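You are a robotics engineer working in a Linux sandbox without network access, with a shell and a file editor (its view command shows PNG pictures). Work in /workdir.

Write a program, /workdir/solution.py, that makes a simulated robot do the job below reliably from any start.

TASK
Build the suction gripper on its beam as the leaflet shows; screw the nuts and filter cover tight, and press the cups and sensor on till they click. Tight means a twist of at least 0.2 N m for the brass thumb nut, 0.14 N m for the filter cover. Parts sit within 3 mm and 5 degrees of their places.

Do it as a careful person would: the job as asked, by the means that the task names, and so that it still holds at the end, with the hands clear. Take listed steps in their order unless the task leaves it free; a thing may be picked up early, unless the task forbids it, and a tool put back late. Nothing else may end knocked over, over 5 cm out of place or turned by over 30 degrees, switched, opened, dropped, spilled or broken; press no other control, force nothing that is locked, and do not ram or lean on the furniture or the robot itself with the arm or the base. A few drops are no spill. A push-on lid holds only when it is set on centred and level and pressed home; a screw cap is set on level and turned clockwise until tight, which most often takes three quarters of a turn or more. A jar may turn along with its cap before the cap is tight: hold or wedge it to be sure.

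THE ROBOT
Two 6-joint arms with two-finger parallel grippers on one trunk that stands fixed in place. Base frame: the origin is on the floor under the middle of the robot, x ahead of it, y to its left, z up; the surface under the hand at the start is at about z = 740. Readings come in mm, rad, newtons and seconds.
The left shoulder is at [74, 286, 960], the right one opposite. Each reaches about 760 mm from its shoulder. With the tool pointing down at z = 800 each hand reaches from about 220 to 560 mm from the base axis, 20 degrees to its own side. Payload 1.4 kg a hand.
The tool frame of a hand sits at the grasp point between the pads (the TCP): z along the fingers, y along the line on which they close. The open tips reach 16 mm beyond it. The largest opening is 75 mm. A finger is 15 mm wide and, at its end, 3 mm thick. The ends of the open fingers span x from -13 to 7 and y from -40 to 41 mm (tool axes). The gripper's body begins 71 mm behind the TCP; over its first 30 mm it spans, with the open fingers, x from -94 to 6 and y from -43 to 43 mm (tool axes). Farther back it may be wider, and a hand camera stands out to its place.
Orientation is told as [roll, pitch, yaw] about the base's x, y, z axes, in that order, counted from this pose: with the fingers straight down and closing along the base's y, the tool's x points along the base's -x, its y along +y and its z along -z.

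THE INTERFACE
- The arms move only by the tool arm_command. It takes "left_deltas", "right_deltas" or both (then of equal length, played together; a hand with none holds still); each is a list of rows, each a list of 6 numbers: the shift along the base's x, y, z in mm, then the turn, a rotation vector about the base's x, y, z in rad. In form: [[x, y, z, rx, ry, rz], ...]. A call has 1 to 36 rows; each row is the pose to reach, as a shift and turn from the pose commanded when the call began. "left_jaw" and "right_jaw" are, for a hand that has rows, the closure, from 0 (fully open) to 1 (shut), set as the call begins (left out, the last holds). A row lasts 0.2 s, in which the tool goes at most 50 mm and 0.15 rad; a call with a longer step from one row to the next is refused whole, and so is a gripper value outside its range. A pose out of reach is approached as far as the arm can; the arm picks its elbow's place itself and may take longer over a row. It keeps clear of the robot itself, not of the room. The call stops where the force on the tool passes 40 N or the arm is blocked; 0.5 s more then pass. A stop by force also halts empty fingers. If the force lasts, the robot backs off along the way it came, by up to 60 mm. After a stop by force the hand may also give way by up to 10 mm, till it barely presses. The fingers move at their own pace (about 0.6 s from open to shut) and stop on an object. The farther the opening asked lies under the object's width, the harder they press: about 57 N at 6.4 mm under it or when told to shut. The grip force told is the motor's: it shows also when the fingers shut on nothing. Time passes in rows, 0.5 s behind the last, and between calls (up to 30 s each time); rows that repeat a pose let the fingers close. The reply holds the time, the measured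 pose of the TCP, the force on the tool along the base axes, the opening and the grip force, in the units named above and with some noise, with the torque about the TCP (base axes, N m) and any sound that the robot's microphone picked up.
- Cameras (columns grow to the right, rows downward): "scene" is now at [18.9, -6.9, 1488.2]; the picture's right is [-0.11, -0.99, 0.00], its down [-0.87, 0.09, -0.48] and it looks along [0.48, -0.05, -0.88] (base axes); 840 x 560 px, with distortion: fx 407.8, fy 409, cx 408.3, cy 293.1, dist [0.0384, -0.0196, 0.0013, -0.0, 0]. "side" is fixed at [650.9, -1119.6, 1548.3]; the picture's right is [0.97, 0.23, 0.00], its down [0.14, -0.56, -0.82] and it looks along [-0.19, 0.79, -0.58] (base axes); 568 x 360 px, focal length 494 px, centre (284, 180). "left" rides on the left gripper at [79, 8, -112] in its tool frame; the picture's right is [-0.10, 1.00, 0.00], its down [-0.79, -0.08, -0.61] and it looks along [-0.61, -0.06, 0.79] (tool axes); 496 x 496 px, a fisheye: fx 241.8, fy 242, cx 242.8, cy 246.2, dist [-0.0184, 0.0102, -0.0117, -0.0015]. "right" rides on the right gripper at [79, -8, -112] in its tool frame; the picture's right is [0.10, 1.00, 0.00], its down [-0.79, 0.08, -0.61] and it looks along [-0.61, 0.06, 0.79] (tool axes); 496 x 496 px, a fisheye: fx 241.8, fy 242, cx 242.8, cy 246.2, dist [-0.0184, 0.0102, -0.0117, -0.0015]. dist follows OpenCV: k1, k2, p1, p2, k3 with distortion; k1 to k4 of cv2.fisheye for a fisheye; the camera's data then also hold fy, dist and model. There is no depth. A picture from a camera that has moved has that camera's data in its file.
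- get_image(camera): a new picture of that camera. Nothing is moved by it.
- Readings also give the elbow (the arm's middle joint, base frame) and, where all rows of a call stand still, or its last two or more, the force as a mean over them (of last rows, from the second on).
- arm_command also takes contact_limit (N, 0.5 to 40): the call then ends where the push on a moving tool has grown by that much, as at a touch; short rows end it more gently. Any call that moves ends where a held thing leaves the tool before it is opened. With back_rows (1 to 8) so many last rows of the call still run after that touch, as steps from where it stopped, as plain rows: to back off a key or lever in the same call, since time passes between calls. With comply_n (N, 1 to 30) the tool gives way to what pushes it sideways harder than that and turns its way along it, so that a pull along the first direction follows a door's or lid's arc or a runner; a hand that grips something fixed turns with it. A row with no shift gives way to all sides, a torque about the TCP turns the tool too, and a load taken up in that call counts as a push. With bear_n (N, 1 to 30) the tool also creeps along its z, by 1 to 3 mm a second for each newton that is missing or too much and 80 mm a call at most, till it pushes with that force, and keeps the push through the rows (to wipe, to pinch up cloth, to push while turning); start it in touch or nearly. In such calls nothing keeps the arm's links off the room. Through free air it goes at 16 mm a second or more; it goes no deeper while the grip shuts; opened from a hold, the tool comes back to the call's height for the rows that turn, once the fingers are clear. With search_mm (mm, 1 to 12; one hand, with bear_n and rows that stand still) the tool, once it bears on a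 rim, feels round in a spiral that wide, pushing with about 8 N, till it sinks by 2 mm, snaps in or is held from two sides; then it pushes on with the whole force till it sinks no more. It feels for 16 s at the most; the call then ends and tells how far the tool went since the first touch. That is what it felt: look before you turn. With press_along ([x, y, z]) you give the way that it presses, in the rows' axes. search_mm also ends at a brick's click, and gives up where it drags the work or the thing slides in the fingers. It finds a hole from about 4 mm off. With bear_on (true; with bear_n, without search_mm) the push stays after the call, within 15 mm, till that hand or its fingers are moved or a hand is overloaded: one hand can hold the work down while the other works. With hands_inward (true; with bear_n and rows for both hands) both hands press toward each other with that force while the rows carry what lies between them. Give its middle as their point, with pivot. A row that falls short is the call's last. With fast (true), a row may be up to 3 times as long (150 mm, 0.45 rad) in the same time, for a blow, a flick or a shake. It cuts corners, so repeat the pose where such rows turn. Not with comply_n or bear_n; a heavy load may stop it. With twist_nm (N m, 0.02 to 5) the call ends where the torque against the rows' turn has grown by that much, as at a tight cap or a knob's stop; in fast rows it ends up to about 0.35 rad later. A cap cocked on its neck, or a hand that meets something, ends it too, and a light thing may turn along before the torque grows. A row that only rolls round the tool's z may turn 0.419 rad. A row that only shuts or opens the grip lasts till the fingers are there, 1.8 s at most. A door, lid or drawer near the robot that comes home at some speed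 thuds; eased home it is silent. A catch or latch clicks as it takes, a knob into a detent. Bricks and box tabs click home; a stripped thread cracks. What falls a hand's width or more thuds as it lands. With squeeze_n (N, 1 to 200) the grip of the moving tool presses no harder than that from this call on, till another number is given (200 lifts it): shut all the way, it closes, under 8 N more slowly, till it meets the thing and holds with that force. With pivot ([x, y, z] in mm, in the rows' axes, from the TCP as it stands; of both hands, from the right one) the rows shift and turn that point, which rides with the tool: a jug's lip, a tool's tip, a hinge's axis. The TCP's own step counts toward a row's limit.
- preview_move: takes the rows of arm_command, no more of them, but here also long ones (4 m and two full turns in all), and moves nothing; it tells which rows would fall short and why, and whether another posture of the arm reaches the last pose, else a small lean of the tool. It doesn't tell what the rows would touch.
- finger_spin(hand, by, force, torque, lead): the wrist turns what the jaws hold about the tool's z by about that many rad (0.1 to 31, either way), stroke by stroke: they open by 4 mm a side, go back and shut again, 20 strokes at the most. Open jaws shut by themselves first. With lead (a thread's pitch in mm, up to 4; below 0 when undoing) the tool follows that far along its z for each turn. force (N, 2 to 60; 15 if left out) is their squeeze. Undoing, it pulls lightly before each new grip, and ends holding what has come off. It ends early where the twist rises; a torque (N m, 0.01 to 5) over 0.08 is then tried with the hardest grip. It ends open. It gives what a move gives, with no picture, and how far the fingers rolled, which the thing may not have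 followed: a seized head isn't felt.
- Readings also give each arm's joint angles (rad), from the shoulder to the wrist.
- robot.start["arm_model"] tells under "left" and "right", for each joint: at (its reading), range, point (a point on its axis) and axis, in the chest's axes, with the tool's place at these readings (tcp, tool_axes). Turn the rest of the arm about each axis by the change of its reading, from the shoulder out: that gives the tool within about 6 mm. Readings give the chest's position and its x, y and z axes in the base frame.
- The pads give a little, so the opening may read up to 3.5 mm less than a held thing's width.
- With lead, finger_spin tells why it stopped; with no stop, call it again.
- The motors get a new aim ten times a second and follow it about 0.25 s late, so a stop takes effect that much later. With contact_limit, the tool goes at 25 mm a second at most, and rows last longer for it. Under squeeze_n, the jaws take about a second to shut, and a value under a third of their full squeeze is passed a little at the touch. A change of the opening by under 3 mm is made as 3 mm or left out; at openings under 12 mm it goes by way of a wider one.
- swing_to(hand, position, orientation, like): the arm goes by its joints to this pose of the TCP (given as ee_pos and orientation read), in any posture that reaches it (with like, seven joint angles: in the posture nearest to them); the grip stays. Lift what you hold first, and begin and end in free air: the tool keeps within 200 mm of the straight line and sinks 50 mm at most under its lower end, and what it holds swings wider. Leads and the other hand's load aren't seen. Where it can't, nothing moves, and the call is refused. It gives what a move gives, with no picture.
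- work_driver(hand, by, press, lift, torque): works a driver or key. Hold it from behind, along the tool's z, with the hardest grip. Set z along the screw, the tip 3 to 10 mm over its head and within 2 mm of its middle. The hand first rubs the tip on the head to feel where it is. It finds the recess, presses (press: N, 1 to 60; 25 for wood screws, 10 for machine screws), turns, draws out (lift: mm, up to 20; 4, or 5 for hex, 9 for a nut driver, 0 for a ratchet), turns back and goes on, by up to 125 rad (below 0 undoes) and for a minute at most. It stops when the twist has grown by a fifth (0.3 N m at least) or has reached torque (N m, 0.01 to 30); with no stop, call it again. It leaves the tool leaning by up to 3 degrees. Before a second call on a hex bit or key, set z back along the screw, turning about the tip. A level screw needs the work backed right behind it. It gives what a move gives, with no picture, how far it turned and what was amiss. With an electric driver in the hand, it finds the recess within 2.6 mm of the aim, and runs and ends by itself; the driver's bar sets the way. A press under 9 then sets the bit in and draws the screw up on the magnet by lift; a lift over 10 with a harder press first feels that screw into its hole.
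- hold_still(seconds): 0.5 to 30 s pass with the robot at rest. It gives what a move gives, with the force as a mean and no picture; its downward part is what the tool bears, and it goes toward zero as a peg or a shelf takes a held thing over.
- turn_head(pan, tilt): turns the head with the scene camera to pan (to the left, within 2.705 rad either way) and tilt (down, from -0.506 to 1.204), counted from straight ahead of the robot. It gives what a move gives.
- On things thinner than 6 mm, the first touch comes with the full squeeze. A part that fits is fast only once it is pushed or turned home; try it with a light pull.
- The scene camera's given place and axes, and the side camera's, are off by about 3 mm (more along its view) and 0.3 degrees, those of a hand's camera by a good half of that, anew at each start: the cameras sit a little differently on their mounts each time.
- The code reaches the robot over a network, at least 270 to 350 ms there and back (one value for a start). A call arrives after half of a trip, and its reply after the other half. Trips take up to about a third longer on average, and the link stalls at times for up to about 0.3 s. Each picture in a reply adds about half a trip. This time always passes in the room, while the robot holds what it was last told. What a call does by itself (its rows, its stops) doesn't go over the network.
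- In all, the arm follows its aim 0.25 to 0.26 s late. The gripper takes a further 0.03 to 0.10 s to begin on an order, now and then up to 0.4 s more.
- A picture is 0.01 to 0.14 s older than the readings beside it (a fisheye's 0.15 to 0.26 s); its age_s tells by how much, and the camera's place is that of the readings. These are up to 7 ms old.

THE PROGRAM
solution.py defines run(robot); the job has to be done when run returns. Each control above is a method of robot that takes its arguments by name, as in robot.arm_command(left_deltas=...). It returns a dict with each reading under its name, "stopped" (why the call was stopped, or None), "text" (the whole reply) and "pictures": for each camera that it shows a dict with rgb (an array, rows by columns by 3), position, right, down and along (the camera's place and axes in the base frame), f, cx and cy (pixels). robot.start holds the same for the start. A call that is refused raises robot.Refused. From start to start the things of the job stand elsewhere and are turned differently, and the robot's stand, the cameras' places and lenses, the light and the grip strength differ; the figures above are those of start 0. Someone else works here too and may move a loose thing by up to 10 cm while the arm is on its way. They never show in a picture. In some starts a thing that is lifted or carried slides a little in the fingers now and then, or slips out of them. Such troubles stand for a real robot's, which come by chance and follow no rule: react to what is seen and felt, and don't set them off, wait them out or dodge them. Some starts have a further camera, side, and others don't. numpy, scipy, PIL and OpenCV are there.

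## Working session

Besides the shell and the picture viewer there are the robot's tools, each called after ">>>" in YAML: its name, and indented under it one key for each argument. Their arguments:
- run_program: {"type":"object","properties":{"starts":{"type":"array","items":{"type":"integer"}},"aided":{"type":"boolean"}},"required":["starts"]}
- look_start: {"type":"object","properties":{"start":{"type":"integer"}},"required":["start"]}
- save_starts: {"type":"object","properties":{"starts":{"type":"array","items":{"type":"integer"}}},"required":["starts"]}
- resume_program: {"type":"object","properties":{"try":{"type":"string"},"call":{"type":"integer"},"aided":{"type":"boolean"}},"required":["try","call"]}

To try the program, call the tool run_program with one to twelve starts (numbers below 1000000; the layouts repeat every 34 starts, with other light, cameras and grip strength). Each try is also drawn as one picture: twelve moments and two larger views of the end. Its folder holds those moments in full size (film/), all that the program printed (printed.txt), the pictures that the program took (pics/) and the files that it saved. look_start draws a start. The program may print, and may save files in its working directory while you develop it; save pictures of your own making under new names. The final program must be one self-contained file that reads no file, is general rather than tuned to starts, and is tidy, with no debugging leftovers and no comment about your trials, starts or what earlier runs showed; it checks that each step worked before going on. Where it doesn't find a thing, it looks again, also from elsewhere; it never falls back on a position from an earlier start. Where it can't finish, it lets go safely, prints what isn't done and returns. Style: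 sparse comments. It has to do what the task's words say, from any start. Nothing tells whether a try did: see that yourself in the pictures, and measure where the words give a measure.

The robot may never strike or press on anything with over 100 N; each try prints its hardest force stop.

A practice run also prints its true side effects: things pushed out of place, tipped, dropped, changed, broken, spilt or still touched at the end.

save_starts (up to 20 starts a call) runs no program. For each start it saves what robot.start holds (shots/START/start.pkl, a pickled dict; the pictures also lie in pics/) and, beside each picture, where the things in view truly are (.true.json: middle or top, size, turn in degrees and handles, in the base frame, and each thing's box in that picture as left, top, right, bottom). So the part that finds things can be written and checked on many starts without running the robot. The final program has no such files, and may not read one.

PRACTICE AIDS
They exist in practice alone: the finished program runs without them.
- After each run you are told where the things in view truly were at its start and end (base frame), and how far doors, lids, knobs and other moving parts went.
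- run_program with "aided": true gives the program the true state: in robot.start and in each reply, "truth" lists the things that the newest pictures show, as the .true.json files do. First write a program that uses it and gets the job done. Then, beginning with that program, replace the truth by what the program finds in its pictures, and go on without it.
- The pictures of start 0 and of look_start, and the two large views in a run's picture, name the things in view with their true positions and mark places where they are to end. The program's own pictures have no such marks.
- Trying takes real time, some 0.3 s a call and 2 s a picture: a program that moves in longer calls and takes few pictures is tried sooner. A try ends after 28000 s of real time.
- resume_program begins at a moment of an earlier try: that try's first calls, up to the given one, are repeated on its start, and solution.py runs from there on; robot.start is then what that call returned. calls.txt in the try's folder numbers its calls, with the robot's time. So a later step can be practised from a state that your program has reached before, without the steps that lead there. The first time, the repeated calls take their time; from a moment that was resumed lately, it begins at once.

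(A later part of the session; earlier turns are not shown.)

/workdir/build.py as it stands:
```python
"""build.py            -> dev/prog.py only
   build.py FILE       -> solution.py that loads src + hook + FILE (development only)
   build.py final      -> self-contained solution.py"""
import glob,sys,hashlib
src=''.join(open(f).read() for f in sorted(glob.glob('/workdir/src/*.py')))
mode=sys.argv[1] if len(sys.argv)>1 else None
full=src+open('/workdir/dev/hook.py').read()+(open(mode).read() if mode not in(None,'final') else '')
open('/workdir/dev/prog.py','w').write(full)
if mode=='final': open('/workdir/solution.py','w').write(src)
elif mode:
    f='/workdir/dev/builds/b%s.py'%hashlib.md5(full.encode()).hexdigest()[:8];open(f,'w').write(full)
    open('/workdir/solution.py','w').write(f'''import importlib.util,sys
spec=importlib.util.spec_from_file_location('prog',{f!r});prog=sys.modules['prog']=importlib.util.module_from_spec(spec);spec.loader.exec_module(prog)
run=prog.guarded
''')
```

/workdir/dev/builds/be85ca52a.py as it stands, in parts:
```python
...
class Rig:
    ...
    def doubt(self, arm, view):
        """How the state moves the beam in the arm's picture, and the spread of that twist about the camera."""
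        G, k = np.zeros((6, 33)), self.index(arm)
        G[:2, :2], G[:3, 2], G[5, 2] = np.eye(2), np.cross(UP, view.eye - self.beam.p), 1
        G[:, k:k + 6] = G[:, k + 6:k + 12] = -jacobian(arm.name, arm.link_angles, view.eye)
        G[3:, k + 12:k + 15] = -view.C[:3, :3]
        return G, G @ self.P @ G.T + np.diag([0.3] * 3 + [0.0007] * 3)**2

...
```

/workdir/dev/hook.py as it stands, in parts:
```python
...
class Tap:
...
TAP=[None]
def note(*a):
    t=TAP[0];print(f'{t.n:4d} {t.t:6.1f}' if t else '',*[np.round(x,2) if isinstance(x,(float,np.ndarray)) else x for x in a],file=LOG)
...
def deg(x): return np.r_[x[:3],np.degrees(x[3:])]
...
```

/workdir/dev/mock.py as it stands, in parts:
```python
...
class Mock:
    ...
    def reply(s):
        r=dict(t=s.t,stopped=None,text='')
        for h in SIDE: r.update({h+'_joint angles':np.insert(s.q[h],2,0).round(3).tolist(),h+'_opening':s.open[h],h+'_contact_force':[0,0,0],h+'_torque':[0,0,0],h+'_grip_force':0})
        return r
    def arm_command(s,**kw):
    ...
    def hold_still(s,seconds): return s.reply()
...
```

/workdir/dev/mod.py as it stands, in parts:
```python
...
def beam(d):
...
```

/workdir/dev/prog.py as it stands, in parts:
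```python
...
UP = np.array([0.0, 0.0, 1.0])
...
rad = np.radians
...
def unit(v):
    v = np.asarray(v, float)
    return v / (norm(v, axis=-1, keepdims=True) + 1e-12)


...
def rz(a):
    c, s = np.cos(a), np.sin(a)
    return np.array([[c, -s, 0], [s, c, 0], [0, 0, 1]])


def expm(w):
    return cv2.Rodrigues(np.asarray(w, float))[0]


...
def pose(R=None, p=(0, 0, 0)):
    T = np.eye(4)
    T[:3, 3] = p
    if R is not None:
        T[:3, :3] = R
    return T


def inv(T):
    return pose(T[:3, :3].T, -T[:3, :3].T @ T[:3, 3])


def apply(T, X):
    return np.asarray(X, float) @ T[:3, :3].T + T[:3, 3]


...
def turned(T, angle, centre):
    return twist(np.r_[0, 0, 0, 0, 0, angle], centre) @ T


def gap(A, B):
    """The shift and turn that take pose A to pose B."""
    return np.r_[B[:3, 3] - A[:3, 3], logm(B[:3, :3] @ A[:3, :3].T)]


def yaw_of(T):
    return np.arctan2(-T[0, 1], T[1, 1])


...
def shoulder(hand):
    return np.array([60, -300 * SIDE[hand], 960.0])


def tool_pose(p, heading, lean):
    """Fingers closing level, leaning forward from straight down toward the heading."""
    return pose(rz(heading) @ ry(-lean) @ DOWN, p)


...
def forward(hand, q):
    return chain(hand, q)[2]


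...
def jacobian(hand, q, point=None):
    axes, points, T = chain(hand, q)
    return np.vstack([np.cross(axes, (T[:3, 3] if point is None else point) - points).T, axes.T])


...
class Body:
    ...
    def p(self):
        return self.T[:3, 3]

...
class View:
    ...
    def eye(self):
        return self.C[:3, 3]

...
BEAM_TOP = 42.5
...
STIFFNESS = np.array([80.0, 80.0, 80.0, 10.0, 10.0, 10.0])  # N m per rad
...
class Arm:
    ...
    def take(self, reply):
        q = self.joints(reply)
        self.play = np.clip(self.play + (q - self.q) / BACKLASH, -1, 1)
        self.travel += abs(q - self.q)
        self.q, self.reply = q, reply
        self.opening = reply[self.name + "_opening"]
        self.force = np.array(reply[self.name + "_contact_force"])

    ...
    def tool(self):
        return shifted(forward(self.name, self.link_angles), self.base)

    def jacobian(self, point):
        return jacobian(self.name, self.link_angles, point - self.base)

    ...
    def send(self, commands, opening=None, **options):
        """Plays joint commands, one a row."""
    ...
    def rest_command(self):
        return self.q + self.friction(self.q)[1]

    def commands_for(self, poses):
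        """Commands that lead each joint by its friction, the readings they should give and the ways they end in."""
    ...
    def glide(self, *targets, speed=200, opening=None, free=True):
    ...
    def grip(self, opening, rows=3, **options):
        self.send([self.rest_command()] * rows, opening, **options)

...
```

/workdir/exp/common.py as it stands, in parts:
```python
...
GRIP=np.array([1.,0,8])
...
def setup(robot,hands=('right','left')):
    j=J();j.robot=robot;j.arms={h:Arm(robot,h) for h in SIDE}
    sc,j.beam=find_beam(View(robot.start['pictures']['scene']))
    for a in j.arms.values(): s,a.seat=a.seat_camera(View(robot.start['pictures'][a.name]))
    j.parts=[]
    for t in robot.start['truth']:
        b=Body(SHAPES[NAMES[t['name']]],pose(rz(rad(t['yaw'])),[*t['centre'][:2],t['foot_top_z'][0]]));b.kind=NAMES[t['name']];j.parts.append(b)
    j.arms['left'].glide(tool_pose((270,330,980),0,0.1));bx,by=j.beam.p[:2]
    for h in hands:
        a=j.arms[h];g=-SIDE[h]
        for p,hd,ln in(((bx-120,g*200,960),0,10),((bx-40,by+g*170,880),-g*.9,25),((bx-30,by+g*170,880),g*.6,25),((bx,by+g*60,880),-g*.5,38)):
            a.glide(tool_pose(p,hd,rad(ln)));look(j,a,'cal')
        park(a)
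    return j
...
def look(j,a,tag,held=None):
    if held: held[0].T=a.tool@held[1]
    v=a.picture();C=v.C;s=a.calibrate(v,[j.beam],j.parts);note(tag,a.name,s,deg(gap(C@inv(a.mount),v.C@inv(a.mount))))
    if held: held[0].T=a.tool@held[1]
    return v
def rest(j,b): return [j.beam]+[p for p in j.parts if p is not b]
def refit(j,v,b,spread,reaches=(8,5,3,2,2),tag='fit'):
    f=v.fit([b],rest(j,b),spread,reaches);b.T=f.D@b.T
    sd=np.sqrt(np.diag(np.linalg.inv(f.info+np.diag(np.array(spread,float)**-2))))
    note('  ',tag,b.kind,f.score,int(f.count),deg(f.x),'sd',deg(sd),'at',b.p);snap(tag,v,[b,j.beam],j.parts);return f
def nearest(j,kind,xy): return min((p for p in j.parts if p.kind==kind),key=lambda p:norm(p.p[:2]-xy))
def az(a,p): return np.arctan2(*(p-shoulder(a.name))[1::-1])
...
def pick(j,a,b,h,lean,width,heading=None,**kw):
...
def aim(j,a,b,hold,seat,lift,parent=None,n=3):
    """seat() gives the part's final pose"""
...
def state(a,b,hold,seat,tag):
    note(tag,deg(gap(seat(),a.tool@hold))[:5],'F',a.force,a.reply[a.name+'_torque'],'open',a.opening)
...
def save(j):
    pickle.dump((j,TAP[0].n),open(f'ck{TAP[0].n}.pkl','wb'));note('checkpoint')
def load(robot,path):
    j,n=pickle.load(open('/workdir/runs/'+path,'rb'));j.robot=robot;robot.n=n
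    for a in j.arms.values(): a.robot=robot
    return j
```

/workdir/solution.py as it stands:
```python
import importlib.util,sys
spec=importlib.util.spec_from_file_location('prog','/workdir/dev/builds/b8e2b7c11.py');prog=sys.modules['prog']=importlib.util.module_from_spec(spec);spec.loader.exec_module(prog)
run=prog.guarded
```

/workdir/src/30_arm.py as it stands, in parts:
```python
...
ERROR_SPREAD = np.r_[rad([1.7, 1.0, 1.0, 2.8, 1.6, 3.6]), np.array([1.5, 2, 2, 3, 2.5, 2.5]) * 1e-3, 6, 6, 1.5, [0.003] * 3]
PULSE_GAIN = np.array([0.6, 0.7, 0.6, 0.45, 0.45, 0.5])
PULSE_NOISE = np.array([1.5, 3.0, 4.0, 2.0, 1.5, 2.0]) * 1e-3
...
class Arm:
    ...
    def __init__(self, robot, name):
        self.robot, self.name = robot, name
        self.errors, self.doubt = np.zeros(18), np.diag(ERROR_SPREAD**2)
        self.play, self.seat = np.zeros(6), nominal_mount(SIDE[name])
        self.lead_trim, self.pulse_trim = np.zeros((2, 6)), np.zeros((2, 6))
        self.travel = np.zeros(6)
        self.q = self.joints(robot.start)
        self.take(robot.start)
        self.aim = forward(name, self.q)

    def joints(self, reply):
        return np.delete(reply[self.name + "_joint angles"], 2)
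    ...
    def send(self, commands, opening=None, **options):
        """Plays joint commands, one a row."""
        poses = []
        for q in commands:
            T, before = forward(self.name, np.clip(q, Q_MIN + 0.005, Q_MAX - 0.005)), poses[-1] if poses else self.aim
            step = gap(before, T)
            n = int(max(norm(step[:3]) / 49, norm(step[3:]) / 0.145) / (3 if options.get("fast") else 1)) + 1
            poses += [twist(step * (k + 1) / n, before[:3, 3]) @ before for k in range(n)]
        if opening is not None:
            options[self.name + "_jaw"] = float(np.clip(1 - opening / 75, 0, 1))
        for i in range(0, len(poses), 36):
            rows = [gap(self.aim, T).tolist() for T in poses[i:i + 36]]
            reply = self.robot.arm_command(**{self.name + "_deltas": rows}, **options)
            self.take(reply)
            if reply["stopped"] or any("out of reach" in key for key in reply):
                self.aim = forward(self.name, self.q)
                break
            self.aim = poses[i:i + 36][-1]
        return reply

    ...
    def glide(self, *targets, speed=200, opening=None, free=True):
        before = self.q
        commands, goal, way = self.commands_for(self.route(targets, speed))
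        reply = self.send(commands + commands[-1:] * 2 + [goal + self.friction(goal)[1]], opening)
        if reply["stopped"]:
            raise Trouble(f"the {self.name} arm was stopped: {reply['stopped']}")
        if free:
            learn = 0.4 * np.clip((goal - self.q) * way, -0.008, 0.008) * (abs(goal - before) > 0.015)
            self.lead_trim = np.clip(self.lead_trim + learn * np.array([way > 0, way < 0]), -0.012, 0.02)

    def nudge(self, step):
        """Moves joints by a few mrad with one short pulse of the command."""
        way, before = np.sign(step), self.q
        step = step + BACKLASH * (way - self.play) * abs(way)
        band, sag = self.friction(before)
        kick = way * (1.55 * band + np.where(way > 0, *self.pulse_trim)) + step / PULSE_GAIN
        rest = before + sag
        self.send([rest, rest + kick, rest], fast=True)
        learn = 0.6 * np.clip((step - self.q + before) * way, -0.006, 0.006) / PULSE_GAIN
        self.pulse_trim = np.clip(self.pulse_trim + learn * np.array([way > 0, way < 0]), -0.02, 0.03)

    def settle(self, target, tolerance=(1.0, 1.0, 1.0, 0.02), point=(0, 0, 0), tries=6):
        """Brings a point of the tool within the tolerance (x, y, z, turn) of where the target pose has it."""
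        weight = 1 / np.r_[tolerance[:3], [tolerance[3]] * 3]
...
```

```bash
cd /workdir && cat >> exp/common.py <<'E'
def reading_dir(a,point,d):
    dq=np.linalg.solve(a.jacobian(point),np.r_[d,0,0,0])
    return unit((jacobian(a.name,a.q)@dq)[:3])
def text(r): note('TEXT',' | '.join(l for l in r['text'].split('\n') if not l.startswith(('chest','head','truth')) )[:1500])
def search(a,b,force=10,mm=4):
    return a.send([a.rest_command()]*3,bear_n=force,search_mm=mm,press_along=reading_dir(a,b.p,-UP).tolist())
def arc(a,T,centre,angle,down=0,speed=1.0,**kw):
    n=int(abs(angle)/(0.2*speed*0.65))+2;t=np.arange(1,n+1)/n;t=t-0.3*np.sin(2*np.pi*t)/(2*np.pi)
    poses=[turned(T,angle*u,centre) for u in t]
    cmds,goal,way=a.commands_for(poses)
    e=[jacobian(a.name,c+a.offset,centre-a.base).T@np.r_[0,0,-down*1e-3,0,0,0]/STIFFNESS for c in cmds]
    cmds=[c+x for c,x in zip(cmds,e)]
    return a.send(cmds+cmds[-1:]*2,**kw),poses[-1]
E
cat > exp/e4.py <<'E'
exec(open('/workdir/exp/common.py').read())
def run(robot):
    robot=TAP[0]=Tap(robot);j=load(robot,'012_start0/ck74.pkl')
    a=j.arms['left'];b=nearest(j,'nut',(296,233))
    hold=pick(j,a,b,10,rad(15),25)
    seat=lambda:j.beam.T@pose(None,(0,138,BEAM_TOP+12))
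    hold,goal=aim(j,a,b,hold,seat,12.5);state(a,b,hold,seat,'hover')
    j.held=(b,hold);save(j)
    r=search(a,b,6,3);state(a,b,hold,seat,'searched')
    v=look(j,a,'on',(b,hold));refit(j,v,b,[1,1,2,.02,.02,1e-4],(4,3,2,2),'held');hold=inv(a.tool)@b.T;state(a,b,hold,seat,'seen')
    j.held=(b,hold);save(j)
    c=seat()[:3,3];h0=az(a,c)
    def G(h,z): return tool_pose(np.r_[c[:2],z],h,rad(15))@pose(None,-GRIP)
    for k in range(9):
        z=apply(a.tool,GRIP)[2];h=yaw_of(a.tool);z0=(a.tool@hold)[2,3]
        r,T=arc(a,G(h,z),c,h0-rad(50)-h,down=2,twist_nm=.3);note('turned',np.degrees(yaw_of(a.tool)-h),'grip pt',apply(a.tool,GRIP)-c,'F',a.force,a.reply['left_torque'],a.opening)
        stop=r['stopped']
        a.grip(36);v=look(j,a,'open');refit(j,v,b,[1,1,3,.02,.02,1e-4],(5,3,2,2),'nut');note('nut height',b.p-c)
        if stop: break
        z=b.p[2]+10;h=yaw_of(a.tool)
        r,T=arc(a,G(h,z),c,h0+rad(50)-h);a.grip(0,rows=5);note('regrip',apply(a.tool,GRIP)-c,a.opening)
    save(j)
E
python3 build.py exp/e4.py
```

```text
(no output)
```

>>> resume_program:
  try: "runs/012_start0"
  call: 74
  aided: true

```text
start 0: the program ran to its end; ended at 371 s after 84 calls; force stops 0; side effects: gr beam is still touched; picture: runs/014_start0/film.png
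truly, at the start (base frame, mm): blue cross arm middle [405.0, -115.0, 763.0], turned 9.0 degrees; blue cross arm middle [310.0, 76.0, 763.0], turned -177.0 degrees; blue cross arm middle [464.0, 390.0, 763.0], turned -78.0 degrees; blue cross arm middle [340.0, 307.0, 763.0], turned 0.0 degrees; white filter element middle [619.0, -170.0, 751.0], turned -147.0 degrees; brass thumb nut middle [623.0, 378.0, 747.0], turned 13.0 degrees; red suction cup middle [541.0, -432.0, 751.0], turned -36.0 degrees; red suction cup middle [660.0, -262.0, 751.0], turned 101.0 degrees; brass thumb nut middle [556.0, 32.0, 747.0], turned 22.0 degrees; red suction cup middle [293.0, -297.0, 751.0], turned 53.0 degrees; red suction cup middle [359.0, 77.0, 751.0], turned 28.0 degrees; brass thumb nut middle [296.0, 233.0, 747.0], turned 169.0 degrees; red suction cup middle [572.0, -247.0, 751.0], turned 80.0 degrees; red suction cup middle [246.0, -141.0, 751.0], turned -121.0 degrees; brass thumb nut middle [644.0, 333.0, 747.0], turned 169.0 degrees; red suction cup middle [402.0, 167.0, 751.0], turned 134.0 degrees
truly, at the end (base frame, mm): blue cross arm middle [493.0, -161.0, 798.0], turned -89.0 degrees; blue cross arm middle [310.0, 76.0, 763.0], turned -177.0 degrees; blue cross arm middle [464.0, 390.0, 763.0], turned -78.0 degrees; blue cross arm middle [493.0, 117.0, 798.0], turned -91.0 degrees; white filter element middle [619.0, -170.0, 751.0], turned -147.0 degrees; brass thumb nut middle [623.0, 378.0, 747.0], turned 13.0 degrees; red suction cup middle [541.0, -432.0, 751.0], turned -36.0 degrees; red suction cup middle [660.0, -262.0, 751.0], turned 101.0 degrees; brass thumb nut middle [556.0, 32.0, 747.0], turned 22.0 degrees; red suction cup middle [293.0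, -297.0, 751.0], turned 53.0 degrees; red suction cup middle [359.0, 77.0, 751.0], turned 28.0 degrees; brass thumb nut middle [427.0, 222.0, 747.0], turned 148.0 degrees; red suction cup middle [572.0, -247.0, 751.0], turned 80.0 degrees; red suction cup middle [246.0, -141.0, 751.0], turned -121.0 degrees; brass thumb nut middle [644.0, 333.0, 747.0], turned 169.0 degrees; red suction cup middle [402.0, 167.0, 751.0], turned 134.0 degrees
```

```bash
cd /workdir && cat runs/014_start0/log.txt | cut -c1-330 | tail -80
```

```text
  76  160.6 over left 0.79 [ 0.78  0.22  0.31  0.   -0.08  0.04]
  76  160.6    over nut 0.48 82 [-0.02  1.69  0.01  0.    0.    0.  ] sd [1.11 0.56 1.35 0.29 0.29 0.01] at [295.98 234.69 740.01]
  78  163.4 near left 0.81 [ 0.51 -0.31  0.44 -0.11 -0.16 -0.02]
  78  163.4    near nut 0.48 83 [-0.1  -0.49  0.21  0.   -0.   -0.  ] sd [0.95 0.47 0.99 0.28 0.28 0.01] at [295.88 234.2  740.21]
  80  167.2    ! left hand out of reach, approached as far as the arm can=row 2 (row 2: the arm would meet the robot's body; short by 5.0 mm and 0.017 rad)
  81  168.7    ! left hand out of reach, approached as far as the arm can=row 3 (row 3: the arm would meet the robot's body; short by 8.0 mm and 0.035 rad)
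  85  175.7 at grasp [-4.83  1.15  2.72  0.34  1.   -0.  ]
  86  177.8 closed 23.8 57.1 [-6.46  1.58  2.62  0.44  1.38 -0.  ]
  88  180.2 lifted left 0.85 [ 0.07 -0.08  0.05 -0.02 -0.01 -0.  ]
  88  180.2    held nut 0.64 45 [-0.64 -0.05 -0.99  0.2  -0.09 -0.  ] sd [1.3  0.74 1.26 1.56 1.2  0.01] at [281.68 237.52 780.5 ]
  88  180.2 opening 23.8
  90  184.8 aim left 0.75 [-0.34  1.05 -0.71  0.08  0.12  0.21]
  90  184.8    held nut 0.54 45 [-0.03 -0.08 -0.01  0.04 -0.12 -0.  ] sd [0.68 0.63 0.7  1.09 0.93 0.01] at [480.36 123.57 815.05]
  90  184.8 off [-12.66   5.09  20.55]
  98  200.0 aim left 0.59 [ 0.75  0.19  0.11 -0.   -0.15  0.1 ]
  98  200.0    held nut 0.56 42 [ 0.01  0.02 -0.02  0.04 -0.08 -0.  ] sd [0.69 0.63 0.68 1.1  0.93 0.01] at [486.1  120.65 809.98]
  98  200.0 off [-6.92  2.17 15.48]
 105  212.2 aim left 0.76 [ 0.54  1.12  0.49  0.08 -0.07  0.12]
 105  212.2    held nut 0.52 45 [ 0.   -0.01 -0.02  0.04 -0.06 -0.  ] sd [0.69 0.63 0.69 1.09 0.93 0.01] at [484.95 122.83 810.22]
 105  212.2 off [-8.07  4.35 15.72]
 111  224.5 hover [-8.77  3.61 13.69  3.   -0.77] F [ 1.3 -0.5 -1.2] [-0.02, -0.05, 0.0] open 23.6
 111  224.5 checkpoint
 112  244.3    ! the left tool went since the first touch=[0.1, 0.1, -0.6]
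 112  244.3 searched [-15.83   7.67  -1.8    1.11  -0.43] F [ 2.6 -2.6  7.9] [0.01, -0.07, 0.03] open 23.6
 113  244.3 on left 0.74 [ 0.94 -0.68  1.74 -0.2  -0.23 -0.02]
 113  244.3    held nut 0.46 40 [-0.   -0.03 -0.01  0.03 -0.07 -0.  ] sd [0.82 0.68 0.87 1.08 0.99 0.01] at [477.88 124.81 794.4 ]
 113  244.3 seen [-15.14   6.33  -0.1    0.69  -0.21] F [ 2.6 -2.6  7.9] [0.01, -0.07, 0.03] open 23.6
 113  244.3 checkpoint
 114  247.7 turned -47.9 grip pt [-13.3   14.43  13.86] F [-5.3  2.8 19.1] [-0.17, -0.07, 0.12] 23.6
 116  249.2 open left 0.0 [ 0.  0.  0.  0.  0. -0.]
 116  249.2    nut nut 0.06 73 [-0.17 -0.13  0.65  0.06 -0.08 -0.  ] sd [0.91 0.94 1.38 1.13 1.13 0.01] at [477.71 124.68 795.04]
 116  249.2 nut height [-15.31   6.2    0.54]
 118  256.4 regrip [-30.9   12.71   6.15] 0.0
 119  260.7 turned -95.99 grip pt [-28.33   9.84   7.15] F [-8.7  0.5 18.5] [0.07, -0.03, 0.13] 0.0
 121  262.2 open left 0.57 [ 1.12 -0.84  1.22 -0.13 -0.25 -0.07]
 121  262.2    nut nut 0.0 52 [-0.   -0.    0.02  0.   -0.   -0.  ] sd [1.   1.   2.98 1.15 1.15 0.01] at [477.71 124.67 795.07]
 121  262.2 nut height [-15.31   6.2    0.57]
 123  269.4 regrip [-42.09   3.42   5.52] 0.0
 124  273.7 turned -95.01 grip pt [-39.06   0.7    6.25] F [-9.4 -1.3 19.5] [0.03, -0.01, 0.05] 0.0
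 126  275.1 open left 0.46 [ 1.74  0.92  1.2   0.04 -0.33  0.09]
 126  275.1    nut nut 0.07 60 [ 0.06  0.08 -0.4  -0.03  0.02  0.  ] sd [0.72 0.91 1.39 1.13 1.1  0.01] at [477.77 124.75 794.67]
 126  275.1 nut height [-15.26   6.27   0.17]
 128  282.4 regrip [ -7.13 -17.77  -2.05] 0.0
 129  287.5 turned -98.27 grip pt [ -6.44 -15.24  -2.39] F [-7.6 -2.6 15.7] [-0.03, -0.08, 0.06] 0.0
 131  288.9 open left 0.0 [ 0.  0.  0. -0.  0. -0.]
 131  288.9    nut nut 0.05 63 [-0.08  0.03 -0.65 -0.02 -0.04 -0.  ] sd [0.85 0.98 1.43 1.14 1.13 0.01] at [477.69 124.78 794.01]
 131  288.9 nut height [-15.33   6.3   -0.49]
 133  296.6 regrip [  5.6  -18.86  -3.51] 0.0
 134  301.9 turned -98.1 grip pt [  4.5  -16.07  -3.63] F [-5.2 -2.2 13.2] [-0.06, -0.06, 0.09] 0.0
 136  303.5 open left 0.48 [ 0.79 -0.26  1.09 -0.06 -0.2   0.  ]
 136  303.5    nut nut 0.0 65 [0. 0. 0. 0. 0. 0.] sd [1.   1.   3.   1.15 1.15 0.01] at [477.69 124.78 794.01]
 136  303.5 nut height [-15.33   6.3   -0.49]
 137  309.6    ! stopped=stopped in row 21 (left hand): the arm was blocked (hand on something outside); the commanded pose is now the measured one stopped in row 21 (left hand)=the arm was blocked (hand on something outside); the commanded pose is now the measured one
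 138  311.5 regrip [ 34.25 -29.52   9.34] 0.0
 139  317.1 turned -98.68 grip pt [ 6.64 -5.22 11.44] F [-4.9 -1.   3. ] [0.04, -0.06, 0.09] 0.0
 141  318.6 open left 0.54 [ 2.49  0.84  1.18 -0.02 -0.41  0.17]
 141  318.6    nut nut 0.0 75 [-0.    0.   -0.03 -0.   -0.    0.  ] sd [1.   1.   2.96 1.15 1.15 0.01] at [477.69 124.79 793.98]
 141  318.6 nut height [-15.34   6.31  -0.52]
 143  325.8 regrip [ 1.48  1.17 12.43] 4.9
 144  331.9 turned -98.76 grip pt [ 0.53  3.71 10.95] F [-4.2  0.5  3.1] [-0.12, 0.05, 0.15] 4.9
 146  333.4 open left 0.48 [ 0.68  0.82 -0.17  0.1  -0.15  0.05]
 146  333.4    nut nut 0.0 64 [0. 0. 0. 0. 0. 0.] sd [1.   1.   3.   1.15 1.15 0.01] at [477.69 124.79 793.98]
 146  333.4 nut height [-15.34   6.31  -0.52]
 148  340.6 regrip [ 1.27  2.54 12.29] 4.9
 149  347.1 turned -99.38 grip pt [-0.03  2.21 10.56] F [-4.5  0.6  3. ] [-0.08, 0.1, 0.14] 4.9
 151  348.5 open left 0.55 [ 0.72  1.02 -0.03  0.06 -0.14  0.09]
 151  348.5    nut nut 0.0 62 [0. 0. 0. 0. 0. 0.] sd [1.   1.   3.   1.15 1.15 0.01] at [477.69 124.79 793.98]
 151  348.5 nut height [-15.34   6.31  -0.52]
 153  355.8 regrip [ 0.91  1.98 12.19] 4.9
 154  361.8 turned -99.32 grip pt [-0.22  2.64 10.37] F [-4.9 -0.2  2.4] [-0.1, 0.06, 0.1] 4.9
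 156  363.3 open left 0.55 [ 1.04  0.56  0.37  0.04 -0.23  0.05]
 156  363.3    nut nut 0.0 63 [0. 0. 0. 0. 0. 0.] sd [1.   1.   3.   1.15 1.15 0.01] at [477.69 124.79 793.98]
 156  363.3 nut height [-15.34   6.31  -0.52]
 158  370.6 regrip [ 1.    2.33 12.09] 4.9
 158  370.6 checkpoint
```

```bash
cd /workdir && cat > exp/e5.py <<'E'
exec(open('/workdir/exp/common.py').read())
import re
def run(robot):
    robot=TAP[0]=Tap(robot);j=load(robot,'012_start0/ck74.pkl')
    a=j.arms['left']
    def land(tag):
        for p in((330,300,900),(300,330,950)):
            T=tool_pose(p,0,.1);a.glide(T,free=False);note(tag,deg(gap(T,a.tool)))
    land('plain')
    robot.arm_command(left_deltas=[[10,5,-10,0,.03,0]]);a.take(robot.hold_still(seconds=.5));land('spoiled')
    r=robot.swing_to(hand='left',position=a.reply['left_ee_pos'],orientation=a.reply['left_orientation'],like=a.reply['left_joint angles']);a.aim=forward('left',a.q);q=a.q;a.take(r);text(r);note('moved',(a.q-q)*1e3)
    land('swung')
    out=[]
    global note
    n0=note;note=lambda *a:None
    for h in('left',):
      a=j.arms[h]
      for z in(745,790):
        for azi in(-75,-50,-25,0,25):
          for dh in(-90,-45,0,45,90):
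            for ln in(-10,0,15,30):
                rs=np.linspace(400,150,26)
                P=[tool_pose(np.r_[(shoulder(h)+r*rz(rad(azi))[:,0])[:2],z],rad(azi+dh),rad(ln)) for r in rs]
                if z==790 and (azi not in(-25,) ): continue
                r=robot.preview_move(**{h+'_deltas':[gap(a.aim,T).tolist() for T in P]})
                out.append((z,azi,dh,ln,r['text']))
    note=n0
    pickle.dump(out,open('probe.pkl','wb'))
E
sed -i 's/^    global note$//; s/^def run(robot):$/def run(robot):\n    global note/' exp/e5.py; python3 build.py exp/e5.py
```

```text
(no output)
```

>>> resume_program:
  try: "runs/012_start0"
  call: 74
  aided: true

```text
start 0: the program ran to its end; ended at 215 s after 129 calls; force stops 0; side effects: none; picture: runs/015_start0/film.png
truly, at the start (base frame, mm): blue cross arm middle [405.0, -115.0, 763.0], turned 9.0 degrees; blue cross arm middle [310.0, 76.0, 763.0], turned -177.0 degrees; blue cross arm middle [464.0, 390.0, 763.0], turned -78.0 degrees; blue cross arm middle [340.0, 307.0, 763.0], turned 0.0 degrees; white filter element middle [619.0, -170.0, 751.0], turned -147.0 degrees; brass thumb nut middle [623.0, 378.0, 747.0], turned 13.0 degrees; red suction cup middle [541.0, -432.0, 751.0], turned -36.0 degrees; red suction cup middle [660.0, -262.0, 751.0], turned 101.0 degrees; brass thumb nut middle [556.0, 32.0, 747.0], turned 22.0 degrees; red suction cup middle [293.0, -297.0, 751.0], turned 53.0 degrees; red suction cup middle [359.0, 77.0, 751.0], turned 28.0 degrees; brass thumb nut middle [296.0, 233.0, 747.0], turned 169.0 degrees; red suction cup middle [572.0, -247.0, 751.0], turned 80.0 degrees; red suction cup middle [246.0, -141.0, 751.0], turned -121.0 degrees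; brass thumb nut middle [644.0, 333.0, 747.0], turned 169.0 degrees; red suction cup middle [402.0, 167.0, 751.0], turned 134.0 degrees
truly, at the end (base frame, mm): blue cross arm middle [493.0, -161.0, 798.0], turned -89.0 degrees; blue cross arm middle [310.0, 76.0, 763.0], turned -177.0 degrees; blue cross arm middle [464.0, 390.0, 763.0], turned -78.0 degrees; blue cross arm middle [493.0, 116.0, 798.0], turned -90.0 degrees; white filter element middle [619.0, -170.0, 751.0], turned -147.0 degrees; brass thumb nut middle [623.0, 378.0, 747.0], turned 13.0 degrees; red suction cup middle [541.0, -432.0, 751.0], turned -36.0 degrees; red suction cup middle [660.0, -262.0, 751.0], turned 101.0 degrees; brass thumb nut middle [556.0, 32.0, 747.0], turned 22.0 degrees; red suction cup middle [293.0, -297.0, 751.0], turned 53.0 degrees; red suction cup middle [359.0, 77.0, 751.0], turned 28.0 degrees; brass thumb nut middle [296.0, 233.0, 747.0], turned 169.0 degrees; red suction cup middle [572.0, -247.0, 751.0], turned 80.0 degrees; red suction cup middle [246.0, -141.0, 751.0], turned -121.0 degrees; brass thumb nut middle [644.0, 333.0, 747.0], turned 169.0 degrees; red suction cup middle [402.0, 167.0, 751.0], turned 134.0 degrees
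```

```bash
cd /workdir && cat runs/015_start0/log.txt | cut -c1-900 | tail -20; python3 - <<'E'
import pickle,re
out=pickle.load(open('/workdir/runs/015_start0/probe.pkl','rb'))
for o in out[:3]: print(o)
E
```

```text
  75  159.8 plain [ 1.4  -1.21 -0.84 -0.06 -0.7  -0.03]
  76  162.0 plain [ 0.66 -0.57 -0.97  0.17 -0.34 -0.02]
  79  166.5 spoiled [11.45  4.5  -8.8   0.01  1.26 -0.03]
  80  168.7 spoiled [ 10.93   4.36 -12.16   0.     1.67  -0.13]
  81  169.8 TEXT t: 169.8 | left_ee_pos: [311.4, 331.3, 935.6] | left_orientation: [-0.045, -0.042, 0.012] | left_contact_force: [0.2, -0.8, 0.3] | left_torque: [0.03, -0.02, 0.0] | left_opening: 40.3 | left_grip_force: 0.1 | left_joint angles: [-0.134, 0.077, 0.0, 1.916, 1.112, 1.522, -0.124] | left_elbow: [100.0, 305.0, 1222.9] | right_ee_pos: [269.6, -332.1, 980.4] | right_orientation: [-0.028, -0.115, 0.097] | right_contact_force: [-0.3, -1.2, -0.1] | right_torque: [-0.01, 0.0, -0.02] | right_opening: 40.3 | right_grip_force: 0.0 | right_joint angles: [-0.106, -0.176, 0.0, 1.97, 1.229, 1.576, -0.202] | right_elbow: [34.1, -296.9, 1219.9] | stops so far: 1, the hardest at 40 N
  81  169.8 moved [0. 0. 0. 0. 2. 0.]
  82  171.8 swung [-1.58 -0.01  2.29  0.06 -0.48  0.1 ]
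  83  174.1 swung [-1.    0.72  1.12  0.28 -0.11  0.05]
(745, -75, -90, -10, "left hand would fall short: row 1, 2, 3, 4, 5, 6, 7, 8, 9, 10, 11, 12, 13, 14, 15, 16, 17, 18, 19, 20, 21, 22, 23, 24, 25, 26 (row 1: the arm would meet the robot's body; short by 189.0 mm and 1.134 rad; no clear posture reaches the last pose from here)")
(745, -75, -90, 0, "left hand would fall short: row 1, 2, 3, 4, 5, 6, 7, 8, 9, 10, 11, 12, 13, 14, 15, 16, 17, 18, 19, 20, 21, 22, 23, 24, 25, 26 (row 1: the arm would meet the robot's body; short by 177.0 mm and 1.065 rad; no clear posture reaches the last pose from here)")
(745, -75, -90, 15, "left hand would fall short: row 1, 2, 3, 4, 5, 6, 7, 8, 9, 10, 11, 12, 13, 14, 15, 16, 17, 18, 19, 20, 21, 22, 23, 24, 25, 26 (row 1: the arm would meet the robot's body; short by 159.0 mm and 0.96 rad; no clear posture reaches the last pose from here)")
```

```bash
cd /workdir && python3 - <<'E'
import pickle,re,numpy as np
out=pickle.load(open('/workdir/runs/015_start0/probe.pkl','rb'))
rs=np.linspace(400,150,26)
tab={}
for z,azi,dh,ln,t in out:
    m=re.search(r'row ([\d, ]+) \(row \d+: ([^;]*);',t)
    if not m: s='ok'
    else:
        rows=[int(x) for x in m.group(1).split(',')]
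        good=[r for r in range(1,27) if r not in rows]
        s=(f'{rs[good[0]-1]:.0f}-{rs[good[-1]-1]:.0f}' if good else 'none')+('B' if 'body' in m.group(2) else 'K' if "can't take" in m.group(2) else '?'+m.group(2)[:30])
    tab.setdefault((z,azi,dh),[]).append(s)
for k,v in tab.items(): print(k,*[f'{x:12s}' for x in v])
E
```

```text
(745, -75, -90) noneB        noneB        noneB        noneB       
(745, -75, -45) noneB        noneB        noneB        noneB       
(745, -75, 0) noneB        noneB        noneB        noneB       
(745, -75, 45) noneB        noneB        noneB        noneB       
(745, -75, 90) noneB        noneB        noneB        noneB       
(745, -50, -90) 400-330B     400-320B     400-300B     400-270B    
(745, -50, -45) 400-250B     400-250B     400-240B     400-240B    
(745, -50, 0) 400-210B     400-260B     400-290B     400-310B    
(745, -50, 45) 400-170B     400-310B     400-370B     400-400B    
(745, -50, 90) 400-200B     400-290B     400-340B     400-360B    
(745, -25, -90) 400-210B     400-210B     400-200B     400-190B    
(745, -25, -45) 400-160B     400-170B     400-170B     400-180B    
(745, -25, 0) ok           400-210B     400-250B     400-270B    
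(745, -25, 45) ok           400-220B     400-260B     400-280B    
(745, -25, 90) 400-160B     400-180B     400-200B     400-210B    
(745, 0, -90) ok           ok           ok           ok          
(745, 0, -45) ok           400-170B     400-200B     400-210B    
(745, 0, 0) ok           400-200B     400-240B     400-260B    
(745, 0, 45) ok           400-180B     400-210B     400-230B    
(745, 0, 90) ok           ok           ok           ok          
(745, 25, -90) 400-160B     400-170B     400-170B     400-180B    
(745, 25, -45) ok           400-210B     400-230B     400-230B    
(745, 25, 0) ok           400-220B     400-250B     400-270B    
(745, 25, 45) 400-160B     400-170B     400-190B     400-190B    
(745, 25, 90) 400-200B     400-200B     400-200B     400-190B    
(790, -25, -90) 400-210B     400-200B     400-190B     400-170B    
(790, -25, -45) 400-160B     400-170B     400-170B     400-180B    
(790, -25, 0) ok           ok           400-180B     400-270B    
(790, -25, 45) ok           ok           400-170B     400-280B    
(790, -25, 90) 400-160B     400-160B     400-170B     400-210B    
```

View /workdir/start0/pics/000_side.png

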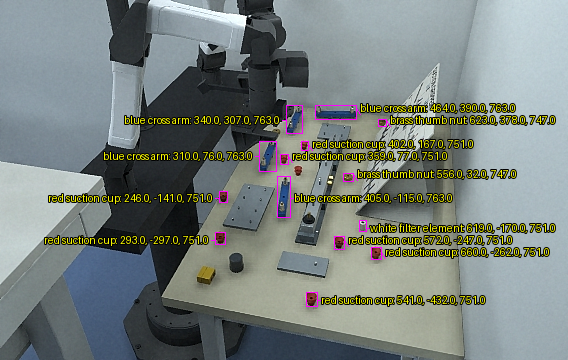

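```bash
cd /workdir && python3 - <<'E'
s=open('src/30_arm.py').read()
s=s.replace("""        self.aim = forward(name, self.q)

    def joints""","""        self.lead_doubt = np.diag(np.r_[np.zeros(6), LEAD_SPREAD, LEAD_SPREAD]**2)
        self.reset_aim(0.5)

    def reset_aim(self, spread):
        \"\"\"Takes the measured pose for the commanded one, with so many mm of doubt.\"\"\"
        self.aim = forward(self.name, self.q)
        self.lead_doubt[:6], self.lead_doubt[:, :6] = 0, 0
        self.lead_doubt[:6, :6] = np.diag(spread * np.repeat([1, 0.004], 3))**2

    def joints""")
s=s.replace("""            if reply["stopped"] or any("out of reach" in key for key in reply):
                self.aim = forward(self.name, self.q)
                break
""","""            if reply["stopped"] or "bear_n" in options or any("out of reach" in key for key in reply):
                self.reset_aim(1.0 if "now the measured" in reply["text"] else 8.0)
                break
""")
s=s.replace("""        if free:
            learn = 0.4 * np.clip((goal - self.q) * way, -0.008, 0.008) * (abs(goal - before) > 0.015)
            self.lead_trim = np.clip(self.lead_trim + learn * np.array([way > 0, way < 0]), -0.012, 0.02)
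""","""        if free:
            self.learn(goal, way * (abs(goal - before) > 0.02) * (abs(way) > 0.9))

    def learn(self, goal, way):
        \"\"\"Kalman update of the commanded pose and the leads from where the moved joints came to rest.\"\"\"
        R, moved = self.aim[:3, :3], way != 0
        turn = np.eye(6)
        turn[3:, 3:] = R
        H = np.c_[np.linalg.solve(jacobian(self.name, self.q), turn), -np.diag(way > 0) * 1.0, np.diag(way < 0)][moved]
        P = self.lead_doubt + np.diag(np.r_[np.zeros(6), LEAD_SPREAD, LEAD_SPREAD] * 0.15)**2
        S = H @ P @ H.T + np.diag(LEAD_SPREAD[moved] * 0.5)**2
        limit = 3 * np.sqrt(np.diag(S))
        K = P @ H.T @ np.linalg.inv(S)
        x, self.lead_doubt = K @ np.clip((self.q - goal)[moved], -limit, limit), P - K @ H @ P
        self.aim = pose(R @ expm(x[3:6]), self.aim[:3, 3] + x[:3])
        self.lead_trim = self.lead_trim + x[6:].reshape(2, 6)
""")
s=s.replace("PULSE_GAIN =","LEAD_SPREAD = np.array([3.0, 4.0, 5.0, 8.0, 7.0, 6.0]) * 1e-3\nPULSE_GAIN =",1)
open('src/30_arm.py','w').write(s)
s=open('exp/common.py').read()
s=s.replace("    for a in j.arms.values(): a.robot=robot\n","""    for a in j.arms.values():
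        a.robot=robot
        if not hasattr(a,'lead_doubt'): a.lead_doubt=np.diag(np.r_[[.5]*3,[.002]*3,LEAD_SPREAD*.5,LEAD_SPREAD*.5]**2)
""")
open('exp/common.py','w').write(s)
s=open('exp/e4.py').read()
s=s.replace("hold=pick(j,a,b,10,rad(15),25)","hold=pick(j,a,b,10,rad(15),25,heading=rad(-75))")
s=s.replace("note('regrip',apply(a.tool,GRIP)-c,a.opening)","note('regrip',apply(a.tool,GRIP)-c,a.opening)\n        if a.opening<20: break")
s=s.replace("r=search(a,b,6,3);state(a,b,hold,seat,'searched')","r=search(a,b,6,3);state(a,b,hold,seat,'searched');text(r)")
open('exp/e4.py','w').write(s)
E
python3 build.py exp/e4.py
```

```text
(no output)
```

>>> resume_program:
  try: "runs/012_start0"
  call: 74
  aided: true

```text
start 0: the program ran to its end; ended at 163 s after 1 calls; force stops 0; side effects: none; picture: runs/016_start0/film.png
truly, at the start (base frame, mm): blue cross arm middle [405.0, -115.0, 763.0], turned 9.0 degrees; blue cross arm middle [310.0, 76.0, 763.0], turned -177.0 degrees; blue cross arm middle [464.0, 390.0, 763.0], turned -78.0 degrees; blue cross arm middle [340.0, 307.0, 763.0], turned 0.0 degrees; white filter element middle [619.0, -170.0, 751.0], turned -147.0 degrees; brass thumb nut middle [623.0, 378.0, 747.0], turned 13.0 degrees; red suction cup middle [541.0, -432.0, 751.0], turned -36.0 degrees; red suction cup middle [660.0, -262.0, 751.0], turned 101.0 degrees; brass thumb nut middle [556.0, 32.0, 747.0], turned 22.0 degrees; red suction cup middle [293.0, -297.0, 751.0], turned 53.0 degrees; red suction cup middle [359.0, 77.0, 751.0], turned 28.0 degrees; brass thumb nut middle [296.0, 233.0, 747.0], turned 169.0 degrees; red suction cup middle [572.0, -247.0, 751.0], turned 80.0 degrees; red suction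 cup middle [246.0, -141.0, 751.0], turned -121.0 degrees; brass thumb nut middle [644.0, 333.0, 747.0], turned 169.0 degrees; red suction cup middle [402.0, 167.0, 751.0], turned 134.0 degrees
truly, at the end (base frame, mm): blue cross arm middle [493.0, -161.0, 798.0], turned -89.0 degrees; blue cross arm middle [310.0, 76.0, 763.0], turned -177.0 degrees; blue cross arm middle [464.0, 390.0, 763.0], turned -78.0 degrees; blue cross arm middle [493.0, 116.0, 798.0], turned -90.0 degrees; white filter element middle [619.0, -170.0, 751.0], turned -147.0 degrees; brass thumb nut middle [623.0, 378.0, 747.0], turned 13.0 degrees; red suction cup middle [541.0, -432.0, 751.0], turned -36.0 degrees; red suction cup middle [660.0, -262.0, 751.0], turned 101.0 degrees; brass thumb nut middle [556.0, 32.0, 747.0], turned 22.0 degrees; red suction cup middle [293.0, -297.0, 751.0], turned 53.0 degrees; red suction cup middle [359.0, 77.0, 751.0], turned 28.0 degrees; brass thumb nut middle [296.0, 233.0, 747.0], turned 169.0 degrees; red suction cup middle [572.0, -247.0, 751.0], turned 80.0 degrees; red suction cup middle [246.0, -141.0, 751.0], turned -121.0 degrees; brass thumb nut middle [644.0, 333.0, 747.0], turned 169.0 degrees; red suction cup middle [402.0, 167.0, 751.0], turned 134.0 degrees
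EXC TypeError('The numpy boolean negative, the `-` operator, is not supported, use the `~` operator or the logical_not function instead.')
```

```bash
cd /workdir && cat runs/016_start0/log.txt | cut -c1-250 | tail -80
```

```text
Traceback (most recent call last):
  File "/workdir/dev/builds/b9cab8633.py", line 907, in guarded
    try: run(robot)
         ~~~^^^^^^^
  File "/workdir/dev/builds/b9cab8633.py", line 914, in run
    hold=pick(j,a,b,10,rad(15),25,heading=rad(-75))
  File "<string>", line 37, in pick
  File "<string>", line 32, in travel
  File "/workdir/dev/builds/b9cab8633.py", line 726, in glide
    self.learn(goal, way * (abs(goal - before) > 0.02) * (abs(way) > 0.9))
    ~~~~~~~~~~^^^^^^^^^^^^^^^^^^^^^^^^^^^^^^^^^^^^^^^^^^^^^^^^^^^^^^^^^^^^
  File "/workdir/dev/builds/b9cab8633.py", line 733, in learn
    H = np.c_[np.linalg.solve(jacobian(self.name, self.q), turn), -np.diag(way > 0) * 1.0, np.diag(way < 0)][moved]
                                                                  ^^^^^^^^^^^^^^^^^
TypeError: The numpy boolean negative, the `-` operator, is not supported, use the `~` operator or the logical_not function instead.
```

```bash
cd /workdir && sed -i 's/-np.diag(way > 0) \* 1.0, np.diag(way < 0)\]/np.diag(way > 0) * -1, np.diag(way < 0)]/' src/30_arm.py && python3 build.py exp/e4.py && cat dev/mock.py
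```

```text
"""Offline stand-in: perfect tracking up to a dead band, drawn pictures, no contact."""
import sys,os,json,glob,pickle;sys.path.insert(0,'/workdir/dev')
import prog;from prog import *
NAMES={'blue cross arm':'cross arm','white filter element':'filter','brass thumb nut':'nut','red suction cup':'cup'}
def truth(s):
    T={}
    for f in glob.glob(f'/workdir/shots/{s}/pics/*.true.json'):
        for t in json.load(open(f))['things']: T[(t['name'],tuple(t['centre']))]=t
    return list(T.values())
class Mock:
    class Refused(Exception): pass
    def __init__(s,n):
        s.start=pickle.load(open(f'/workdir/shots/{n}/start.pkl','rb'));s.start['truth']=truth(n);s.t=0
        s.q={h:np.delete(s.start[h+'_joint angles'],2) for h in SIDE};s.aim={h:forward(h,s.q[h]) for h in SIDE};s.open={h:75 for h in SIDE}
        s.bodies=[Body(BEAM,pose(None,[*pickle.load(open('/workdir/tmp/beams.pkl','rb'))[n][:2,3],740]))]+[Body(SHAPES[NAMES[t['name']]],pose(rz(rad(t['yaw'])),[*t['centre'][:2],t['foot_top_z'][0]])) for t in s.start['truth']]
        s.seat={h:Arm(s,h).seat_camera(View(s.start['pictures'][h]))[1] for h in SIDE}
    def reply(s):
        r=dict(t=s.t,stopped=None,text='')
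        for h in SIDE: r.update({h+'_joint angles':np.insert(s.q[h],2,0).round(3).tolist(),h+'_opening':s.open[h],h+'_contact_force':[0,0,0],h+'_torque':[0,0,0],h+'_grip_force':0})
        return r
    def arm_command(s,**kw):
        for h in SIDE:
            if h+'_deltas' not in kw: continue
            last=s.aim[h];assert 1<=len(kw[h+'_deltas'])<=36
            for row in kw[h+'_deltas']:
                T=twist(np.array(row),s.aim[h][:3,3])@s.aim[h];g=gap(last,T);last=T;k=3 if kw.get('fast') else 1
                if norm(g[:3])>50*k or norm(g[3:])>.15*k: raise s.Refused('step')
                band,sag=Arm.friction(type('A',(),dict(name=h)),s.q[h]);c=inverse(h,T)-sag
                s.q[h]=s.q[h]+(np.clip(s.q[h],c-band*1.55,c+band*1.55)-s.q[h])*PULSE_GAIN if k==3 else np.clip(s.q[h],c-band,c+band);s.t+=.2
            s.aim[h]=last
            if h+'_jaw' in kw: s.open[h]=max(75*(1-kw[h+'_jaw']),15)
        s.t+=.8;return s.reply()
    def hold_still(s,seconds): return s.reply()
    def get_image(s,camera):
        p=dict(s.start['pictures'][camera])
        if camera in SIDE:
            C=forward(camera,s.q[camera]+FLEX*gravity(camera,s.q[camera]))@s.seat[camera];L=Lens(p)
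            g=np.stack(np.meshgrid(np.arange(496),np.arange(496)),-1).reshape(-1,2)
            if not hasattr(s,'D'): s.D=L.rays(g)
            p['rgb']=cv2.GaussianBlur(cast(s.bodies,C[:3,3],s.D@C[:3,:3].T)[1].reshape(496,496,3),(0,0),.7).astype(np.uint8)
        return dict(pictures={camera:p})
if __name__=='__main__':
    os.makedirs('/workdir/tmp/mock',exist_ok=True);os.chdir('/workdir/tmp/mock');run(Mock(int(sys.argv[1])))
```

>>> resume_program:
  try: "runs/012_start0"
  call: 74
  aided: true

```text
start 0: the program ran to its end; ended at 236 s after 36 calls; force stops 0; side effects: none; picture: runs/017_start0/film.png
truly, at the start (base frame, mm): blue cross arm middle [405.0, -115.0, 763.0], turned 9.0 degrees; blue cross arm middle [310.0, 76.0, 763.0], turned -177.0 degrees; blue cross arm middle [464.0, 390.0, 763.0], turned -78.0 degrees; blue cross arm middle [340.0, 307.0, 763.0], turned 0.0 degrees; white filter element middle [619.0, -170.0, 751.0], turned -147.0 degrees; brass thumb nut middle [623.0, 378.0, 747.0], turned 13.0 degrees; red suction cup middle [541.0, -432.0, 751.0], turned -36.0 degrees; red suction cup middle [660.0, -262.0, 751.0], turned 101.0 degrees; brass thumb nut middle [556.0, 32.0, 747.0], turned 22.0 degrees; red suction cup middle [293.0, -297.0, 751.0], turned 53.0 degrees; red suction cup middle [359.0, 77.0, 751.0], turned 28.0 degrees; brass thumb nut middle [296.0, 233.0, 747.0], turned 169.0 degrees; red suction cup middle [572.0, -247.0, 751.0], turned 80.0 degrees; red suction cup middle [246.0, -141.0, 751.0], turned -121.0 degrees; brass thumb nut middle [644.0, 333.0, 747.0], turned 169.0 degrees; red suction cup middle [402.0, 167.0, 751.0], turned 134.0 degrees
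truly, at the end (base frame, mm): blue cross arm middle [492.0, -160.0, 798.0], turned -89.0 degrees; blue cross arm middle [310.0, 76.0, 763.0], turned -177.0 degrees; blue cross arm middle [464.0, 390.0, 763.0], turned -78.0 degrees; blue cross arm middle [493.0, 116.0, 798.0], turned -91.0 degrees; white filter element middle [619.0, -170.0, 751.0], turned -147.0 degrees; brass thumb nut middle [623.0, 378.0, 747.0], turned 13.0 degrees; red suction cup middle [541.0, -432.0, 751.0], turned -36.0 degrees; red suction cup middle [660.0, -262.0, 751.0], turned 101.0 degrees; brass thumb nut middle [556.0, 32.0, 747.0], turned 22.0 degrees; red suction cup middle [293.0, -297.0, 751.0], turned 53.0 degrees; red suction cup middle [359.0, 77.0, 751.0], turned 28.0 degrees; brass thumb nut middle [494.0, 116.0, 809.0], turned 167.0 degrees; red suction cup middle [572.0, -247.0, 751.0], turned 80.0 degrees; red suction cup middle [246.0, -141.0, 751.0], turned -121.0 degrees; brass thumb nut middle [644.0, 333.0, 747.0], turned 169.0 degrees; red suction cup middle [402.0, 167.0, 751.0], turned 134.0 degrees
```

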